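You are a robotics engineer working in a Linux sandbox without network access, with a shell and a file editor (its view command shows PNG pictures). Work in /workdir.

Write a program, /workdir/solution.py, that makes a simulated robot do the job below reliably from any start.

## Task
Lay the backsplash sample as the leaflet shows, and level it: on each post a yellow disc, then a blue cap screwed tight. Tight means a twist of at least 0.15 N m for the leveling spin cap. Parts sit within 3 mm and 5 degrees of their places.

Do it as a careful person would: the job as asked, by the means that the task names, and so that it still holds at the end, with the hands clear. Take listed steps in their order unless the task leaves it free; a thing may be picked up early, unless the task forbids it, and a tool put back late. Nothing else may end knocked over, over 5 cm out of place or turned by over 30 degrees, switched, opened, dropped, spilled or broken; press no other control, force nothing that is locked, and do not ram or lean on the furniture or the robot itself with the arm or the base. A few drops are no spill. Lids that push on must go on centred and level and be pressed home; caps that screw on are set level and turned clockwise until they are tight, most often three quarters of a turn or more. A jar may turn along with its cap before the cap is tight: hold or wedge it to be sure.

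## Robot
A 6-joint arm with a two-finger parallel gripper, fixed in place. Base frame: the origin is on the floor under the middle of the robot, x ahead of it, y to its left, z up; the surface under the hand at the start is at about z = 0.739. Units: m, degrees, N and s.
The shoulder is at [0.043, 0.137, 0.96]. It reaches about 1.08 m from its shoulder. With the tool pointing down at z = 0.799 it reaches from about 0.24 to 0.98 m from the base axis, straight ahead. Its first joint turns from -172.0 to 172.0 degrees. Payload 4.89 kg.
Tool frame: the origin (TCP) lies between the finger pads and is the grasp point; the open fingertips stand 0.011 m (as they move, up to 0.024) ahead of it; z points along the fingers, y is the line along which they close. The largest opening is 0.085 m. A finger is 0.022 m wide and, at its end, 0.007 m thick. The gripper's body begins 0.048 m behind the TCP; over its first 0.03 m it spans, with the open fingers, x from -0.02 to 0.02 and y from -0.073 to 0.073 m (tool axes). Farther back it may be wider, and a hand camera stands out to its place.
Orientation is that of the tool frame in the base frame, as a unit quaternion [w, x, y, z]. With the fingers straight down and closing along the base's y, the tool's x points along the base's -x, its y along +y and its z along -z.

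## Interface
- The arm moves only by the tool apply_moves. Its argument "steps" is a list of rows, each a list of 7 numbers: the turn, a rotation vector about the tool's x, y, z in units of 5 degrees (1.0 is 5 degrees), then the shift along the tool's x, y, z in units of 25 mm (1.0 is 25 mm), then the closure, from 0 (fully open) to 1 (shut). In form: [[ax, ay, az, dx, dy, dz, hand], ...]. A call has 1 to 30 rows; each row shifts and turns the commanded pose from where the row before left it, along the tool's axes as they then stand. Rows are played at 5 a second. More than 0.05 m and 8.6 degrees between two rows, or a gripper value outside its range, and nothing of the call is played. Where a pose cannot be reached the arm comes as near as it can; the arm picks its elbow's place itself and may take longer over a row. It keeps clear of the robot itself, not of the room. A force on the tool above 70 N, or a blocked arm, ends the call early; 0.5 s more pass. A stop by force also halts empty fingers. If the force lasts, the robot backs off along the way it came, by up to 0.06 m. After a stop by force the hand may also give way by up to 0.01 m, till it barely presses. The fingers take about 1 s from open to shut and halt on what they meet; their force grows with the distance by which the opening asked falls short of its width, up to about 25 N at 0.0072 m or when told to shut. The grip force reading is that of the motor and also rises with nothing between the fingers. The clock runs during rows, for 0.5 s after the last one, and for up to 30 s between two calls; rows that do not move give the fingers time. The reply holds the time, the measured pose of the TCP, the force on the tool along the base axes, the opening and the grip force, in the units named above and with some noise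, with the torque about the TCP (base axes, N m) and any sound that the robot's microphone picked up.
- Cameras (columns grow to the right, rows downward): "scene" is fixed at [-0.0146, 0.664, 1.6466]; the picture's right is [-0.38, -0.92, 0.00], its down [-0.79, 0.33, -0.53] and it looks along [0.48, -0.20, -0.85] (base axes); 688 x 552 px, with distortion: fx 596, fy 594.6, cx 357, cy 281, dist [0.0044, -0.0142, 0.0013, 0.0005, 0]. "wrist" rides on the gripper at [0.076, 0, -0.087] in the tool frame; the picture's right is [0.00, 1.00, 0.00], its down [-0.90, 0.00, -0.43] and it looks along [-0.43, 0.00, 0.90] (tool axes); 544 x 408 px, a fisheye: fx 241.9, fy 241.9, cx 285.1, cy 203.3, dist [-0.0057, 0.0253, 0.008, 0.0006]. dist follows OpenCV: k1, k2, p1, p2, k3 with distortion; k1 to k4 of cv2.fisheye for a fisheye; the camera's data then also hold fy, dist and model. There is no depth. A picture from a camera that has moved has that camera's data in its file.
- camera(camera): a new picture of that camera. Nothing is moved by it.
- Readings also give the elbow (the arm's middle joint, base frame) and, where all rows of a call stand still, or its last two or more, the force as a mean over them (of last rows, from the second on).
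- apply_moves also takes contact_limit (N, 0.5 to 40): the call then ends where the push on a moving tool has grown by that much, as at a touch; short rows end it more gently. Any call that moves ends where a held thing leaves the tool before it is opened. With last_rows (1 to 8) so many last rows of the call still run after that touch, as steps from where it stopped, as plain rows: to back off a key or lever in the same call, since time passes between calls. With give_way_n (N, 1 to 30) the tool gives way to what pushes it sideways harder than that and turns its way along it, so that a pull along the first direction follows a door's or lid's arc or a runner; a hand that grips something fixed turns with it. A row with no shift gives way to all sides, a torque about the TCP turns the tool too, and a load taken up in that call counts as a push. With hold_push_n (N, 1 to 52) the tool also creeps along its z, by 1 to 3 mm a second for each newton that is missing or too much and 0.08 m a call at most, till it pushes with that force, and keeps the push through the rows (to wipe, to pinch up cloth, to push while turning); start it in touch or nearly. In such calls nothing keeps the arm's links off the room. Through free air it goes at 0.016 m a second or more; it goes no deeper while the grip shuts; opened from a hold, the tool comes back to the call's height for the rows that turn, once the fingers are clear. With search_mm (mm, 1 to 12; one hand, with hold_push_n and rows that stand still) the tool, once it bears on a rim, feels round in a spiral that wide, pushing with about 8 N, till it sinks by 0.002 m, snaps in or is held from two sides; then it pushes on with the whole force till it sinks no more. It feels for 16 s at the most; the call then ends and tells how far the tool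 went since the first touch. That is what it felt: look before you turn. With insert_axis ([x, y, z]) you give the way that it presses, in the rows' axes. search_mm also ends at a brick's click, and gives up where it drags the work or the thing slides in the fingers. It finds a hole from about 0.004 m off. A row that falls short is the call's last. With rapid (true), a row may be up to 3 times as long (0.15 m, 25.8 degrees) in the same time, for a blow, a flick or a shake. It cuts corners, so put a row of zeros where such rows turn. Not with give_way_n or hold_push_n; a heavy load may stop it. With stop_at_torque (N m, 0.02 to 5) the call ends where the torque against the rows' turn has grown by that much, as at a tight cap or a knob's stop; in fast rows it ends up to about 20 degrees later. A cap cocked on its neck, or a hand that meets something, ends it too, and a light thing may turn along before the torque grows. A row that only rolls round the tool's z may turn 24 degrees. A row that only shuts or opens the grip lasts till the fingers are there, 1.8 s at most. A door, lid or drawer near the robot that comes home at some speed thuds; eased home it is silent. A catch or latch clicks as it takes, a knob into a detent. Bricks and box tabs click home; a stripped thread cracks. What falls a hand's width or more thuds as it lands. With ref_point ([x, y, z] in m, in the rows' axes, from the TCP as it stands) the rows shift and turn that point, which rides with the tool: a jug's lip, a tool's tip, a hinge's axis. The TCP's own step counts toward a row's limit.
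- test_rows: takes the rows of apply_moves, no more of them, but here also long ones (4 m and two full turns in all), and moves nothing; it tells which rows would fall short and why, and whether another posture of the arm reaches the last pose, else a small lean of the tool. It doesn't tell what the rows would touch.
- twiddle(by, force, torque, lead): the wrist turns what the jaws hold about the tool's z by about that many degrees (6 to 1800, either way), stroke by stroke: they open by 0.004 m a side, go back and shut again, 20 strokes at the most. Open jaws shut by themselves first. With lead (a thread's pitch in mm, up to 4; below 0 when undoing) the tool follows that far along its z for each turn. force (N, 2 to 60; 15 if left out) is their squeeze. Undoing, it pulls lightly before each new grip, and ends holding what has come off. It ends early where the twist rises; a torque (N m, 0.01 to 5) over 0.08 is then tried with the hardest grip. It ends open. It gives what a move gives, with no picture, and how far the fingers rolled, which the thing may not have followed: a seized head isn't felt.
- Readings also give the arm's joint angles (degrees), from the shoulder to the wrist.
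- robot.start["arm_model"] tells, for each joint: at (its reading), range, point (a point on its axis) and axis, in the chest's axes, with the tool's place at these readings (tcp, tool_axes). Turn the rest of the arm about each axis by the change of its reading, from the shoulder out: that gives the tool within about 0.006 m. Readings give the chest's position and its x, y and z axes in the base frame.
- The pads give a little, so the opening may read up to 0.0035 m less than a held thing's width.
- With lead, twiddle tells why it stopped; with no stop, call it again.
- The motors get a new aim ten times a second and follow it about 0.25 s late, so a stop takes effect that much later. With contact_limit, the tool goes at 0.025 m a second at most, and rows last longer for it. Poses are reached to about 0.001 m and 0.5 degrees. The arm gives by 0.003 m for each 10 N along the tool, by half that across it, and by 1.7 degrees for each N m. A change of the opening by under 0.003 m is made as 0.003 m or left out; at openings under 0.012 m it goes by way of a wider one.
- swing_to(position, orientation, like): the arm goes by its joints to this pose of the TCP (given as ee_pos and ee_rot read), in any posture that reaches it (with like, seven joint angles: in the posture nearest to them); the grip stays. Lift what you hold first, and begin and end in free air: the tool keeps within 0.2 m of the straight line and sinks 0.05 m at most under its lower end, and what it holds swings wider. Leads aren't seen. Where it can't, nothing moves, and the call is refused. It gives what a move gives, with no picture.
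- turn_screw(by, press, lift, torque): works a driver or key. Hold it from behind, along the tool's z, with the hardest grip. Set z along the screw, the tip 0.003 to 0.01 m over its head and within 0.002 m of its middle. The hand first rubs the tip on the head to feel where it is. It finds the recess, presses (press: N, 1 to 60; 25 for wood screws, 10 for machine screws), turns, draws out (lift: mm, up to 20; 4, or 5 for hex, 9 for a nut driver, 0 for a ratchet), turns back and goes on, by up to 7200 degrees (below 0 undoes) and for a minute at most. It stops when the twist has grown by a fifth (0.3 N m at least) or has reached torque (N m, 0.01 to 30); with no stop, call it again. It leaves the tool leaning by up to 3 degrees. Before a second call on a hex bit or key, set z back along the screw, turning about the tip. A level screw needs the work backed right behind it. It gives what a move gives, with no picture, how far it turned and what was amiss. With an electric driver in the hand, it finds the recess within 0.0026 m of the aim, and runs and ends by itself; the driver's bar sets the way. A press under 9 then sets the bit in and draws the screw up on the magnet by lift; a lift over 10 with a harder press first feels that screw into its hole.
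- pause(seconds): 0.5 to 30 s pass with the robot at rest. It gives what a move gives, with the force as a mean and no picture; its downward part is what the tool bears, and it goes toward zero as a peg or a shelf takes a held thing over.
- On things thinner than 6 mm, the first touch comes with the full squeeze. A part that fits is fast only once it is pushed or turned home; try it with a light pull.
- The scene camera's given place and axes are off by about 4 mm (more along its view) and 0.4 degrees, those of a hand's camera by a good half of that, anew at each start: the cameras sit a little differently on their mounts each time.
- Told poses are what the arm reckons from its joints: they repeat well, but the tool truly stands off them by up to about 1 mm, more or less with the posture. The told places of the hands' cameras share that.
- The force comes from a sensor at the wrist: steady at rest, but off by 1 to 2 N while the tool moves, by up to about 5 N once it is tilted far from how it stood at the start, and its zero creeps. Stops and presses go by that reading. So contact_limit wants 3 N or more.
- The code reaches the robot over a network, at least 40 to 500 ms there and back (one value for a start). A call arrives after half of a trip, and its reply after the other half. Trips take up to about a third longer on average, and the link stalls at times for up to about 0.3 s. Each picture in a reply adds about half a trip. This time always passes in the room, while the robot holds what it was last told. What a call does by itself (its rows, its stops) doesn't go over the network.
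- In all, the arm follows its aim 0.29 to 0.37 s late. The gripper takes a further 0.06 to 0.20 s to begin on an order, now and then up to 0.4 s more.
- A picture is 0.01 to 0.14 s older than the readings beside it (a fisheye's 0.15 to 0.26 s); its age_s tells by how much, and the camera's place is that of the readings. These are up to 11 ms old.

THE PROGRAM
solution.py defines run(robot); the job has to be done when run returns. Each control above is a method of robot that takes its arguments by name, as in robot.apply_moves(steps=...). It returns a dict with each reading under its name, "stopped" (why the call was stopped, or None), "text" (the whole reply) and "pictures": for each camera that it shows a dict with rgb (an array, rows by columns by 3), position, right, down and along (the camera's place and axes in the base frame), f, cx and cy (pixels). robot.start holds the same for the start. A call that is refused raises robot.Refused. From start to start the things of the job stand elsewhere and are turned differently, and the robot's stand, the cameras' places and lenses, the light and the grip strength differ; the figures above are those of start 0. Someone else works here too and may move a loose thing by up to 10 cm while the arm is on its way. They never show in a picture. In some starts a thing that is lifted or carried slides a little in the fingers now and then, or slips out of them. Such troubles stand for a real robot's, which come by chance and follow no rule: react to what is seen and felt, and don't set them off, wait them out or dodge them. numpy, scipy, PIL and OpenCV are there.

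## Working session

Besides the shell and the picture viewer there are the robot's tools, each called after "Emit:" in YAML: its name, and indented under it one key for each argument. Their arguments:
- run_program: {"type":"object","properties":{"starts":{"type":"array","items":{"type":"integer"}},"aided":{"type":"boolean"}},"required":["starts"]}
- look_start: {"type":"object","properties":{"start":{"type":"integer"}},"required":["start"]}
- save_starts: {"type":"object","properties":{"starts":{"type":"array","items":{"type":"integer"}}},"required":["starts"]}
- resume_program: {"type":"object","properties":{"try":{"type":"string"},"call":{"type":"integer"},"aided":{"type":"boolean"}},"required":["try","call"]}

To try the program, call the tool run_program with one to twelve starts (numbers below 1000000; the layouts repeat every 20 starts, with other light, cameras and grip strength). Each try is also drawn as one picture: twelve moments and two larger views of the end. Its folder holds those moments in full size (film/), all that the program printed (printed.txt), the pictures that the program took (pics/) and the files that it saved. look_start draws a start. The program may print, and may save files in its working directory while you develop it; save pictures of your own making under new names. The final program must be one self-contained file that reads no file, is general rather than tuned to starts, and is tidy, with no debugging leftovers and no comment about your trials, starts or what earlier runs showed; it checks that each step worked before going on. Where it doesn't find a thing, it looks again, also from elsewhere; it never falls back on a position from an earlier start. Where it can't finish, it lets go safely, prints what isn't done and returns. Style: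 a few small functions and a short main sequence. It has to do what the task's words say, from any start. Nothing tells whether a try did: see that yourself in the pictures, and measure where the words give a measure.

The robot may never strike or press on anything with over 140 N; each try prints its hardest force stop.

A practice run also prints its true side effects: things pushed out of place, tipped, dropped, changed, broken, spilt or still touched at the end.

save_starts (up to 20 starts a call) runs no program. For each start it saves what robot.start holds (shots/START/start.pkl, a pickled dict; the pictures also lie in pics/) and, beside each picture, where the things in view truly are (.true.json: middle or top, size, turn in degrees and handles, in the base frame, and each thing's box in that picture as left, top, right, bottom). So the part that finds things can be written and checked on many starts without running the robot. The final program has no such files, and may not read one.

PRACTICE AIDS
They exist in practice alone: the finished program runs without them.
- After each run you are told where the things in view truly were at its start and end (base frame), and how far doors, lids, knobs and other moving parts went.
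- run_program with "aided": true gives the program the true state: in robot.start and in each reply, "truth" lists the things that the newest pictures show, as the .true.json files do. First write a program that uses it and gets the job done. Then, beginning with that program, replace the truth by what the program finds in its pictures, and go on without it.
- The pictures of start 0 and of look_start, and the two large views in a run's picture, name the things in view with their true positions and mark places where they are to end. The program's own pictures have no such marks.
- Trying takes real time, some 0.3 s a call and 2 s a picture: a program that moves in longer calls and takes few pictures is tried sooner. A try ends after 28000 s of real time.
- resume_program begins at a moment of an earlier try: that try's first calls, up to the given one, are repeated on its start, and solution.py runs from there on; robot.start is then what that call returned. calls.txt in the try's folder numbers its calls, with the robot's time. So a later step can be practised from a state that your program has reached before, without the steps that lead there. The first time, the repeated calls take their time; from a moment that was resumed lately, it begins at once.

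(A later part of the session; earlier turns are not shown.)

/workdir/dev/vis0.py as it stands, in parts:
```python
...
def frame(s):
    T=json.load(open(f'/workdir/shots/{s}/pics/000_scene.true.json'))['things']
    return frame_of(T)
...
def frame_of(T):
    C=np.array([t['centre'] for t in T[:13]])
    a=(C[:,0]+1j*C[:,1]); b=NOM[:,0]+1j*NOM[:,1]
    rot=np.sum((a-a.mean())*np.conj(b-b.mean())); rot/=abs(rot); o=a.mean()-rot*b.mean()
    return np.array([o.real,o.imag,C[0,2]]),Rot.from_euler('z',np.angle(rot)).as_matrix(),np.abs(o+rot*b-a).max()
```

View /workdir/tmp/a.png

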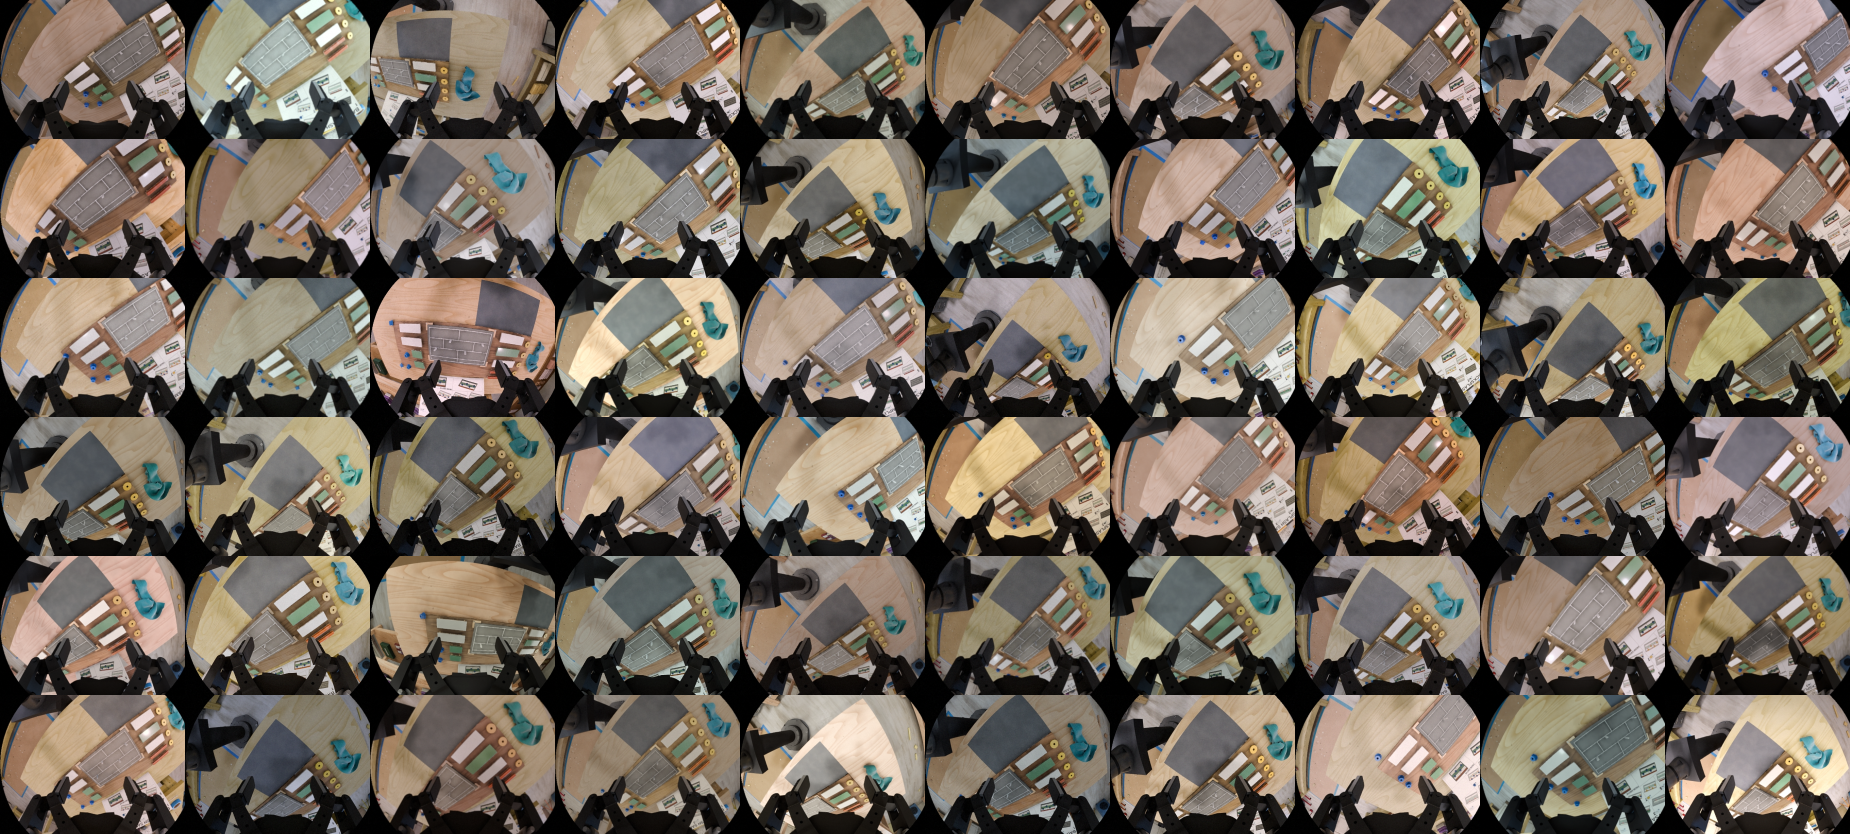

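View /workdir/tmp/b.png

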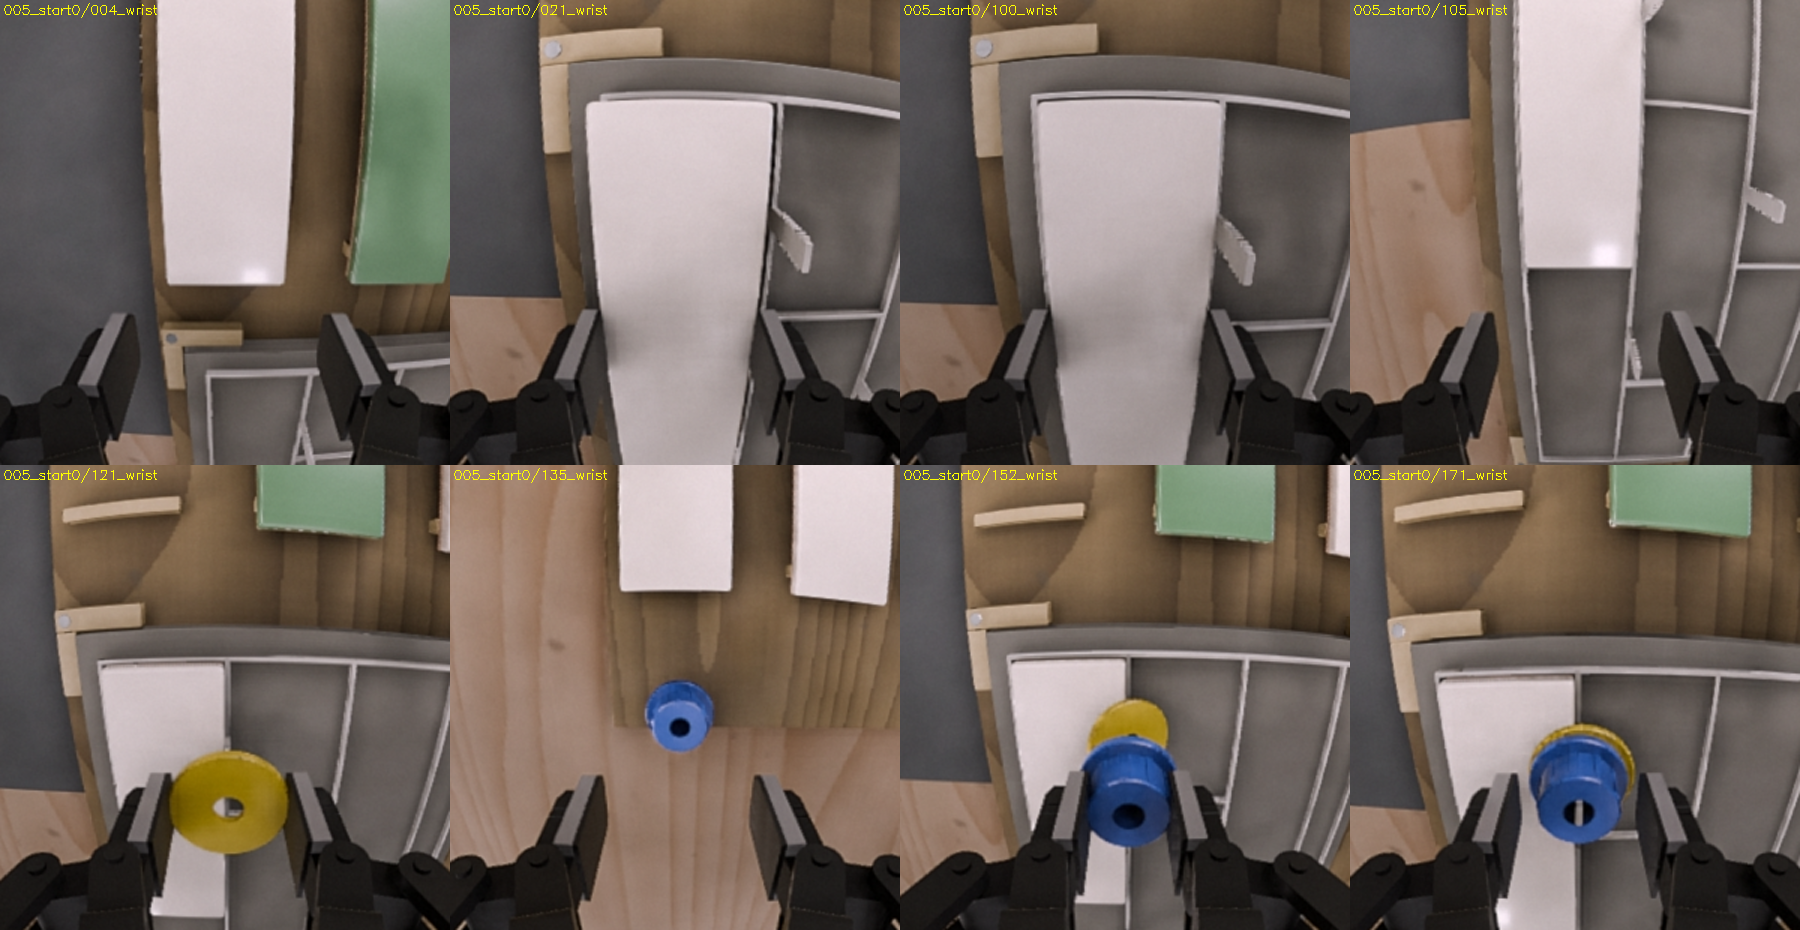

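```bash
cd /workdir; cat > dev/s1_kit.py <<'E'
"""Lay the backsplash sample: nine tiles, then a disc and a tight cap on each post.

Poses are 4 x 4 matrices in metres. The board's frame lies in the middle of its ribs, on
the floor of the pockets, with x along the rows and y toward the liners. A part's frame
lies in the middle of its top, and the fingers close along its y.
"""
from collections import namedtuple
from itertools import product

import cv2
import numpy as np
from numpy.linalg import inv, norm
from scipy.ndimage import gaussian_filter, gaussian_filter1d, map_coordinates, maximum_filter
from scipy.optimize import least_squares
from scipy.spatial.transform import Rotation


# ---------------------------------------------------------------- poses

def shift(x=0.0, y=0.0, z=0.0):
    pose = np.eye(4)
    pose[:3, 3] = x, y, z
    return pose


def turn(x=0.0, y=0.0, z=0.0):
    """A turn by a rotation vector in degrees."""
    pose = np.eye(4)
    pose[:3, :3] = cv2.Rodrigues(np.radians([x, y, z]))[0]
    return pose


def nudge(values):
    """A shift and a turn from six numbers."""
    return shift(*values[:3]) @ turn(*values[3:6])


def apply(pose, points):
    return points @ pose[:3, :3].T + pose[:3, 3]


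def rotvec(pose):
    return Rotation.from_matrix(pose[:3, :3]).as_rotvec(degrees=True)


def tilt(pose):
    """Degrees between a pose's z and its parent's."""
    return np.degrees(np.arccos(np.clip(pose[2, 2], -1, 1)))


def apart(a, b):
    """Level distance between two poses."""
    return norm((a - b)[:2, 3])


def unit(vectors):
    return vectors / (norm(vectors, axis=-1, keepdims=True) + 1e-12)


DOWN = turn(y=180)


# ---------------------------------------------------------------- the kit

def slab(length, width, depth):
    """Corner points of a tile's glaze, which is rounded at its edges."""
    points = []
    for radius, z in ((0.0005, 0), (0.0016, -0.0004), (0.002, -0.0015), (0.002, -depth)):
        for sx, sy, angle in product((-1, 1), (-1, 1), np.radians([0, 45, 90])):
            points.append([sx * (length / 2 - 0.002 + radius * np.cos(angle)),
                           sy * (width / 2 - 0.002 + radius * np.sin(angle)), z])
    return np.array(points)


def rings(diameter, *heights):
    angles = np.radians(np.arange(0, 360, 10))
    return np.array([[diameter / 2 * np.cos(a), diameter / 2 * np.sin(a), z]
                     for z in heights for a in angles])


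# size: along x, along y, high; bite: how far below its top the fingertips take it;
# tint: the mix of red, green and blue in which it stands out; solids: its convex pieces.
Kind = namedtuple("Kind", "name colour size bite tint solids hole")
WHITE = Kind("white tile", "white", (0.15, 0.05, 0.01), 0.0055, (-0.3, 0, 0.8),
             [slab(0.15, 0.05, 0.007)], 0)
GREEN = Kind("green tile", "green", (0.15, 0.05, 0.01), 0.0055, (-1, 1.5, -0.5),
             [slab(0.15, 0.05, 0.007)], 0)
HALF = Kind("half tile", "green", (0.05, 0.074, 0.01), 0.0055, (-1, 1.5, -0.5),
            [slab(0.05, 0.074, 0.007)], 0)
LINER = Kind("liner", "brown", (0.15, 0.02, 0.015), 0.008, (1.2, -1.5, 0.3),
             [slab(0.15, 0.02, 0.011)], 0)
DISC = Kind("disc", "yellow", (0.04, 0.04, 0.004), 0.008, (0, 1, -1),
            [rings(0.04, -0.0003, -0.0037)], 0.01)
CAP = Kind("cap", "blue", (0.027, 0.027, 0.022), 0.013, (-0.8, -0.2, 1),
           [rings(0.0275, -0.0003, -0.018), rings(0.036, -0.0183, -0.0217)], 0.01)

RIB_TOP, TILE_TOP, DISC_TOP, POST_TOP = 0.0036, 0.01, 0.014, 0.038
RIBS = ([((-0.153, y), (0.153, y)) for y in (-0.091, -0.038, 0.015, 0.068, 0.091)]
        + [((x, -0.091), (x, 0.091)) for x in (-0.153, 0.153)]
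        + [((x, -0.038), (x, 0.015)) for x in (-0.0765, 0.0765)]
        + [((0, -0.091), (0, -0.038)), ((0, 0.015), (0, 0.091))])
POSTS = [(-0.11475, -0.038), (-0.03825, 0.015), (0.03825, -0.038), (0.11475, 0.015)]
THREAD_PITCH_MM = 3

# The leaflet's order: kind, x, y, turn, and the sidestep that takes it down past the posts.
NEARER, FARTHER, ASKEW = shift(y=-0.004), shift(y=0.004), turn(z=5)
LEAFLET = [(WHITE, -0.0765, -0.0645, 0, NEARER), (WHITE, 0.0765, -0.0645, 0, NEARER),
           (HALF, -0.11475, -0.0115, 90, FARTHER), (GREEN, 0, -0.0115, 0, ASKEW),
           (HALF, 0.11475, -0.0115, 90, NEARER),
           (WHITE, -0.0765, 0.0415, 0, FARTHER), (WHITE, 0.0765, 0.0415, 0, FARTHER),
           (LINER, -0.0765, 0.0795, 0, shift()), (LINER, 0.0765, 0.0795, 0, shift())]


class Trouble(Exception):
    """A step did not work as planned."""


def fingertips(opening):
    """How far ahead of the TCP the fingertips stand; they swing on an arc."""
    return np.sqrt(0.0572 ** 2 - (opening / 2 - 0.006) ** 2) - 0.033


E
cat > dev/s2_vision.py <<'E'
# ---------------------------------------------------------------- pictures

class View:
    """One picture, with the means to look up points of the room in it."""

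    def __init__(self, picture, tool=None, opening=0.0, errors=np.zeros(8), balance=1.0):
        self.picture, self.tool, self.opening, self.errors = picture, tool, opening, errors
        self.rgb = (picture["rgb"] * balance).astype(np.float32)
        self.told = shift(*picture["position"])
        axes = np.transpose([picture["right"], picture["down"], picture["along"]])
        self.told[:3, :3] = Rotation.from_matrix(axes).as_matrix()
        self.clear = self.unhidden()

    @property
    def pose(self):
        """The errors are six of the camera's mount and two of its picture's middle."""
        return self.told @ nudge(self.errors)

    def pixels(self, points):
        local, lens, k = apply(inv(self.pose), points), self.picture, self.picture["dist"]
        off_axis = norm(local[..., :2], axis=-1) + 1e-12
        if lens["model"] == "fisheye":
            r = np.arctan2(off_axis, local[..., 2])
            r = r * np.polyval([*k[::-1], 1], r * r)
        else:
            r = np.minimum(off_axis / np.maximum(local[..., 2], 1e-3), 1.2)
            r = r * np.polyval([k[1], k[0], 1], r * r)
        flat = local[..., :2] * (r / off_axis)[..., None]
        return flat * [lens["f"], lens["fy"]] + [lens["cx"], lens["cy"]] + self.errors[6:]

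    def unhidden(self):
        """1 where the picture shows the room, 0 on the gripper and outside the lens."""
        mask = np.zeros(self.rgb.shape[:2], np.float32)
        if self.tool is None:
            return mask + 1
        middle = round(self.picture["cx"]), round(self.picture["cy"])
        cv2.circle(mask, middle, round(1.14 * self.picture["f"]), 1, -1)
        tip, gap = fingertips(self.opening), self.opening / 2
        boxes = [((-0.038, 0.038), (-0.05, 0.05), (-0.07, -0.062)),
                 ((-0.02, 0.02), (-0.05, 0.05), (-0.07, -0.052))]
        for side in (-1, 1):
            boxes += [((-0.012, 0.012), (side * gap, side * (gap + 0.012)), (tip - 0.04, tip)),
                      ((-0.02, 0.02), (side * gap, side * 0.08), (-0.06, tip - 0.038))]
        for box in boxes:
            corners = self.pixels(apply(self.tool, np.array(list(product(*box)))))
            cv2.fillConvexPoly(mask, cv2.convexHull(corners.astype(np.int32)), 0)
        return cv2.erode(mask, np.ones((5, 5), np.uint8), borderValue=0)

    def shows(self, pixels):
        return sample(self.clear, pixels) > 0.99

    def from_above(self, image, frame, half, step):
        """An image laid flat on a frame's plane, where that is valid, and its coordinates."""
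        ticks = np.arange(-half, half, step)
        x, y = np.meshgrid(ticks, ticks)
        pixels = self.pixels(apply(frame, np.dstack([x, y, 0 * x])))
        return sample(image, pixels), self.shows(pixels), ticks


def sample(image, pixels):
    return map_coordinates(image, [pixels[..., 1], pixels[..., 0]], order=1)


def peaks_across(image, pixels, normals, reach, order):
    """Offset and strength of the best falling edge (order 1) or bright line (order 2)."""
    offsets = np.arange(-reach - 3, reach + 3.1, 0.25)
    profiles = sample(image, pixels[:, None] + offsets[:, None] * normals[:, None])
    response = -gaussian_filter1d(profiles, 2 + 1.5 * order, axis=1, order=order) * 4 ** order
    best = (response * np.exp(-0.5 * (offsets / reach) ** 2))[:, 12:-12].argmax(1) + 12
    rows = np.arange(len(best))
    for _ in range(2):
        best += np.argmax([response[rows, best + i] for i in (-1, 0, 1)], axis=0) - 1
    before, peak, after = (response[rows, best + i] for i in (-1, 0, 1))
    between = np.clip((after - before) / (4 * peak - 2 * before - 2 * after + 1e-9), -1, 1)
    return offsets[best] + 0.25 * between, np.where(peak >= np.maximum(before, after), peak, 0)


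# ---------------------------------------------------------------- seeing the board

def match_board(view, around, half):
    """The likeliest rough pose of the board's ribs in a view, and its score up to 1."""
    step = 0.0025
    flat, valid, ticks = view.from_above(np.log(view.rgb.mean(2) + 20), around, half, step)
    lines = cv2.morphologyEx(flat, cv2.MORPH_TOPHAT, np.ones((5, 5), np.uint8))
    lines = gaussian_filter(np.minimum(lines, 0.2) * valid, 1.2)
    best = (-1, around)
    for angle in range(0, 360, 2):
        template = np.zeros((151, 151), np.float32)
        for rib in RIBS:
            ends = np.array(rib) @ turn(z=angle)[:2, :2].T / step + 75
            cv2.line(template, *np.round(ends * 16).astype(int), 1, shift=4)
        template = gaussian_filter(template, 1.2) - gaussian_filter(template, 4)
        _, score, _, (i, j) = cv2.minMaxLoc(cv2.filter2D(lines, -1, template))
        score /= 0.2 * np.maximum(template, 0).sum()
        if score > best[0]:
            best = score, around @ shift(ticks[i], ticks[j], -RIB_TOP) @ turn(z=angle)
    return best


def rib_points():
    """Points along the ribs, the way each one runs, and the number of its rib."""
    rows = []
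    for number, (a, b) in enumerate(np.array(RIBS)):
        for along in np.arange(0.008, norm(b - a) - 0.007, 0.004):
            rows.append([*(a + along * unit(b - a)), RIB_TOP, *unit(b - a), 0, number])
    rows = np.array(rows)
    return rows[:, :3], rows[:, 3:6], rows[:, 6]


def sight_ribs(view, board, reach):
    """The rib points that a view shows steeply: where they are seen, and how strongly."""
    points, ways, numbers = rib_points()
    pixels = view.pixels(apply(board, points))
    normals = unit(view.pixels(apply(board, points + 0.001 * ways)) - pixels) @ [[0, 1], [-1, 0]]
    rays = (inv(board) @ view.pose)[:3, 3] - points
    steep = np.abs(np.cross(rays, ways)[:, 2]) < 0.65 * rays[:, 2]
    offset, strength = peaks_across(np.log(view.rgb.mean(2) + 20), pixels, normals, reach, 2)
    use = steep & view.shows(pixels)
    seen = pixels + offset[:, None] * normals
    return points[use], seen[use], normals[use], strength[use] > 0.01, numbers[use]


def fit_board(views, board):
    """Refine the board's pose together with the hand camera's errors."""
    spread = np.array([0.02, 0.02, 0.02, 3, 0.003, 0.003, 0.005, 0.4, 0.4, 0.4, 1.5, 1.5])

    def placed(x):
        for view in views:
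            view.errors = x[4:]
        return board @ shift(*x[:3]) @ turn(z=x[3])

    def misses(x):
        pose = placed(x)
        return np.concatenate([
            np.where(found, np.sum((view.pixels(apply(pose, points)) - seen) * normals, 1), 9)
            for view, (points, seen, normals, found, _) in zip(views, sightings)])

    x = np.zeros(12)
    for reach in (12, 6, 3, 2):
        sightings = [sight_ribs(view, placed(x), reach) for view in views]
        x = least_squares(lambda x: np.r_[misses(x), 0.3 * x / spread], x,
                          x_scale=spread, loss="soft_l1", f_scale=0.3).x
    fits, numbers = np.abs(misses(x)) < 1, np.concatenate([s[4] for s in sightings])
    if min(fits[numbers == n].mean() for n in set(numbers)) < 0.4:
        raise Trouble("the board's ribs are not where they seemed to be")
    return placed(x), x[4:]


def white_balance(view, board):
    """Gains that make the board's floor a neutral grey."""
    floor = np.array([[x + dx, y, 0] for _, x, y, _, _ in LEAFLET for dx in np.arange(-10, 11) / 500])
    pixels = view.pixels(apply(board, floor))
    grey = np.array([sample(view.rgb[..., i], pixels).mean() for i in range(3)])
    return grey.mean() / grey


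# ---------------------------------------------------------------- seeing the parts

Sighting = namedtuple("Sighting", "quality pose")


def outline(view, kind, pose):
    """Points of a part's outline as a view sees it, and a point just beyond each."""
    eye = (inv(pose) @ view.pose)[:3, 3]
    ahead = unit(-eye)
    across = np.linalg.svd(ahead[None])[2][1:]

    def flatten(points):
        return np.float32((points - eye) @ across.T / ((points - eye) @ ahead)[:, None] * 1000)

    hulls = [solid[cv2.convexHull(flatten(solid), returnPoints=False)[:, 0]] for solid in kind.solids]
    points, outward = [], []
    for hull in hulls:
        sides = np.roll(hull, -1, 0) - hull
        ends = np.r_[0, np.cumsum(norm(np.cross(sides, ahead), axis=1))]
        along = np.linspace(0, ends[-1], 60 if kind.hole else 140, endpoint=False)
        i = np.searchsorted(ends, along, side="right") - 1
        rim = hull[i] + sides[i] * ((along - ends[i]) / np.diff(ends)[i])[:, None]
        out = unit(np.cross(sides[i], rim - eye))
        out *= np.sign(np.sum(out * (rim - hull.mean(0)), 1))[:, None]
        others = [flatten(other) for other in hulls if other is not hull]
        free = [all(cv2.pointPolygonTest(o, p, False) < 0 for o in others) for p in flatten(rim)]
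        points.append(rim[free])
        outward.append(out[free])
    if kind.hole and abs(ahead[2]) > 0.3:
        rim = rings(kind.hole, 0 if eye[2] > 0 else -kind.size[2])[::2]
        inward = -unit(rim * [1, 1, 0])
        sharp = (np.sum(inward * (rim - eye), 1) > 0) | (kind.size[2] > kind.hole)
        points.append(rim[sharp])
        outward.append(inward[sharp])
    return np.vstack(points), np.vstack(outward)


def fit_part(view, kind, guess, reaches=(8, 6, 4, 3, 2, 2)):
    """Pull a part's outline onto a view's edges; the quality is the share that fits."""
    image, pose = view.rgb @ np.float32(kind.tint), guess
    steps = np.array([0.001, 0.001, 0.001, 1, 1, 1])
    stiffness = np.diag([0.02, 0.02, 0.02, 0.05, 0.02, 100 if kind.hole else 0.02])
    for reach in reaches:
        points, outward = outline(view, kind, pose)
        pixels = view.pixels(apply(pose, points))
        shown = view.shows(pixels)
        if shown.mean() < 0.4:
            return Sighting(0, guess)
        points, outward, pixels = points[shown], outward[shown], pixels[shown]
        normals = unit(view.pixels(apply(pose, points + 1e-4 * outward)) - pixels)
        offset, strength = peaks_across(image, pixels, normals, reach, 1)
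        trust = np.clip(strength / max(3, 0.4 * np.percentile(strength, 80)), 0, 1) ** 2
        slopes = np.transpose([
            np.sum((view.pixels(apply(pose @ nudge(0.1 * step), points)) - pixels) * normals, 1) * 10
            for step in np.diag(steps)])
        change = np.zeros(6)
        for slack in (reach, reach / 2, reach / 4, reach / 5):
            weighted = slopes.T * trust / (1 + ((offset - slopes @ change) / slack) ** 2)
            change = np.linalg.solve(weighted @ slopes + reach * stiffness, weighted @ offset)
        pose = pose @ nudge(change * steps)
    fits = trust * np.exp(-0.5 * (offset - slopes @ change) ** 2)
    sides = np.round(np.arctan2(outward[:, 1], outward[:, 0]) / (np.pi / 2)) % 4
    weakest = min(fits[sides == s].mean() for s in range(4) if np.sum(sides == s) > 3)
    return Sighting(min(fits.mean(), 0.3 + weakest), pose)


def colour_at(view, kind, pose):
    """The name of the colour where a part seems to lie; glare may pale some of it."""
    grid = np.array(list(product(np.linspace(-0.35, 0.35, 9), np.linspace(-0.35, 0.35, 9), [-0.3])))
    pixels = view.pixels(apply(pose, grid * kind.size))
    pixels = pixels[view.shows(pixels)]
    if len(pixels) < 30:
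        return None
    r, g, b = (np.log(sample(cv2.blur(view.rgb[..., i], (3, 3)), pixels) + 8) for i in range(3))
    tests = {"blue": (b - g > 0.12) & (b - r > 0.25),
             "green": (g - r > 0.04) & (2 * g - r - b > 0.08) & (g - b > 0.2 * (g - r)),
             "brown": r - g > 0.3,
             "yellow": (g - b > 0.12) & (g - b > 1.5 * (r - g)),
             "white": (np.abs(r - g) < 0.08) & (np.abs(b - g) < 0.1)}
    return next((name for name, passed in tests.items() if passed.mean() > 0.3), None)


def best_fit(view, kind, guesses, enough=0.85):
    """The best sighting from some guesses, tried in turn until one fits well."""
    best = Sighting(0, guesses[0])
    for guess in guesses:
        found = fit_part(view, kind, guess)
        stayed = norm((found.pose - guess)[:3, 3]) < 0.04
        if found.quality > best.quality + 0.02 and stayed and colour_at(view, kind, found.pose) == kind.colour:
            best = found
        if best.quality > enough:
            break
    return best


def ways_to_lie(kind, pose):
    """Guesses for a part that shows up at a pose: at other heights or, for a cap, tipped over."""
    if kind is not CAP:
        return [pose, pose @ shift(z=-0.012), pose @ shift(z=0.012)]
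    tips = [(0, 0), *product((30,), range(0, 360, 90)), *product((104,), range(0, 360, 45)), (180, 0)]
    middle = shift(z=-0.012)
    return [pose @ middle @ turn(z=way) @ turn(y=tip) @ inv(middle) for tip, way in tips]


def spot_parts(view, kind, around, half=0.3):
    """All parts of a kind that a view shows about a level frame."""
    step = 0.002
    flat, valid, ticks = view.from_above(view.rgb @ np.float32(kind.tint), around, half, step)
    flat = cv2.morphologyEx(flat, cv2.MORPH_CLOSE if kind.hole else cv2.MORPH_OPEN,
                            np.ones((7, 7) if kind.hole else (3, 3), np.uint8))
    rise = np.array(np.gradient(gaussian_filter(flat, 1.2)))
    rise *= cv2.erode(np.uint8(valid), np.ones((7, 7), np.uint8)) / (norm(rise, axis=0) + 2)
    inflow = np.float32(-np.gradient(rise[0], axis=0) - np.gradient(rise[1], axis=1))
    x, y = np.meshgrid(*[np.arange(-41, 42) * step] * 2)
    length, width, _ = np.ptp(np.vstack(kind.solids), axis=0)
    angles, scores = [0] if kind.hole else range(0, 180, 3), []
    for angle in angles:
        u, v = np.abs(np.tensordot(turn(z=-angle)[:2, :2], [x, y], 1))
        inside = width / 2 - np.hypot(u, v) if kind.hole else np.minimum(length / 2 - u, width / 2 - v)
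        girth = np.pi * width if kind.hole else 2 * (length + width)
        scores.append(cv2.filter2D(inflow, -1, np.clip(inside / step + 0.5, 0, 1)) * step / girth)
    score, which = np.max(scores, 0), np.argmax(scores, 0)
    tops = np.argwhere((score == maximum_filter(score, 9)) & (score > 0.22))
    found = []
    for j, i in sorted(tops, key=lambda top: -score[tuple(top)])[:16]:
        guess = around @ shift(ticks[i], ticks[j]) @ turn(z=angles[which[j, i]])
        if colour_at(view, kind, guess) == kind.colour:
            part = best_fit(view, kind, ways_to_lie(kind, guess))
            if part.quality > 0.55 and all(apart(part.pose, other.pose) > 0.012 for other in found):
                found.append(part)
    return found


E
cat > tmp/tb.py <<'E'
import sys,time; sys.path.insert(0,'dev')
from vis0 import frame_of,pickle,json
exec(open('dev/s1_kit.py').read()+open('dev/s2_vision.py').read())
def trueboard(s):
    T=json.load(open(f'/workdir/shots/{s}/pics/000_scene.true.json'))['things']
    o,P,e=frame_of(T); B=np.eye(4); B[:3,:3]=P; B[:3,3]=o+P@[.28,.002,-.001]; return B,e
for s in range(60):
    d=pickle.load(open(f'shots/{s}/start.pkl','rb')); B,e=trueboard(s); t=time.time()
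    sc,p=match_board(View(d['pictures']['scene']),shift(.45,0,.767),.75)
    D=inv(B)@p; print(s,'%.2f'%sc,(D[:3,3]*1000).round(),rotvec(D)[2].round(),'%.1fs'%(time.time()-t),'' if e<.002 else 'badtruth',end=' | ' if s%3<2 else '\n')
E
python3 tmp/tb.py
```

```text
0 0.39 [11.  4.  0.] -0.0 2.2s  | 1 0.42 [-11.   0.   7.] 0.0 2.0s  | 2 0.48 [-9. -0. -4.] -1.0 2.0s 
3 0.29 [-14. -35.   7.] -179.0 2.0s  | 4 0.43 [-3.  5. -3.] 1.0 2.1s  | 5 0.51 [10. -1.  5.] 0.0 2.0s 
6 0.47 [-0. -4. -9.] 1.0 1.9s  | 7 0.45 [-14. -14.  -1.] 1.0 1.9s  | 8 0.47 [  6. -35.   5.] -179.0 2.0s 
9 0.39 [-2. -1.  9.] 1.0 2.0s  | 10 0.39 [ 0.  6. -5.] -0.0 1.9s  | 11 0.35 [ 11. -11.  -7.] 180.0 2.0s 
12 0.41 [11.  2.  5.] 1.0 2.0s  | 13 0.31 [ 16. -15.  -6.] -179.0 2.0s  | 14 0.45 [  9. -19.   7.] 1.0 2.0s 
15 0.47 [ 2.  1. -4.] 0.0 1.9s  | 16 0.34 [-5. -1. -2.] 0.0 2.0s  | 17 0.47 [-5. -2.  5.] 0.0 2.0s 
18 0.39 [-10.  -1.   2.] -1.0 2.0s  | 19 0.44 [ 3. -2.  4.] 0.0 1.9s  | 20 0.40 [ -5. -21.   5.] 180.0 1.9s 
21 0.35 [-12. -14.   8.] 0.0 2.0s  | 22 0.49 [-7.  5.  7.] 1.0 2.1s  | 23 0.45 [  5. -15.   7.] 1.0 2.1s 
24 0.44 [-17.  17.  -9.] 1.0 2.2s  | 25 0.39 [ 20. -32.   7.] -180.0 2.2s  | 26 0.24 [21. 27. -9.] 1.0 2.1s 
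27 0.38 [  1. -24.   2.] -179.0 2.0s  | 28 0.45 [  0. -11.   6.] 1.0 2.1s  | 29 0.33 [ -6. -14.  -8.] -179.0 2.0s 
30 0.45 [0. 2. 4.] -0.0 1.9s  | 31 0.38 [  1. -29.  -1.] 180.0 2.0s  | 32 0.41 [  1. -20.   5.] -179.0 2.0s 
33 0.35 [ -3. -24.  -3.] -179.0 2.0s  | 34 0.37 [ 7.  2. -6.] 1.0 2.0s  | 35 0.33 [ 11. -20.   0.] -180.0 2.0s 
36 0.35 [ -6. -28.  -3.] -180.0 2.0s  | 37 0.43 [-13.  17.  -7.] 0.0 2.0s  | 38 0.38 [ -6. -20.  -5.] 179.0 2.1s 
39 0.40 [-3.  3. -1.] 0.0 2.0s  | 40 0.48 [-2. -4. -3.] -0.0 2.1s  | 41 0.53 [-11.   7.  -6.] 0.0 1.9s 
42 0.45 [-1. -4.  3.] -1.0 1.9s  | 43 0.43 [-3.  4.  1.] 1.0 1.9s  | 44 0.43 [  7. -14.   4.] 179.0 1.9s 
45 0.39 [-19. -29.  -3.] -180.0 1.9s  | 46 0.38 [ -4. -22.  -9.] -179.0 1.9s  | 47 0.40 [  7. -13.   7.] 1.0 2.0s 
48 0.43 [-14.   3.  -2.] 1.0 2.0s  | 49 0.40 [-8.  7. -3.] 1.0 2.0s  | 50 0.34 [-11.  19. -10.] -0.0 2.0s 
51 0.45 [-4.  3. -9.] -0.0 2.1s  | 52 0.43 [-12.   5.  -6.] 1.0 2.0s  | 53 0.40 [-12. -18.  -2.] 179.0 2.0s 
54 0.38 [  2. -19.   7.] 179.0 2.0s  | 55 0.41 [-5. -6.  9.] 0.0 2.0s  | 56 0.47 [-5. -1. -5.] 0.0 2.0s 
57 0.34 [ 12. -11. -10.] -180.0 2.0s  | 58 0.39 [-0. -9.  7.] -1.0 2.0s  | 59 0.40 [ 14. -35.   5.] -180.0 2.0s 
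```

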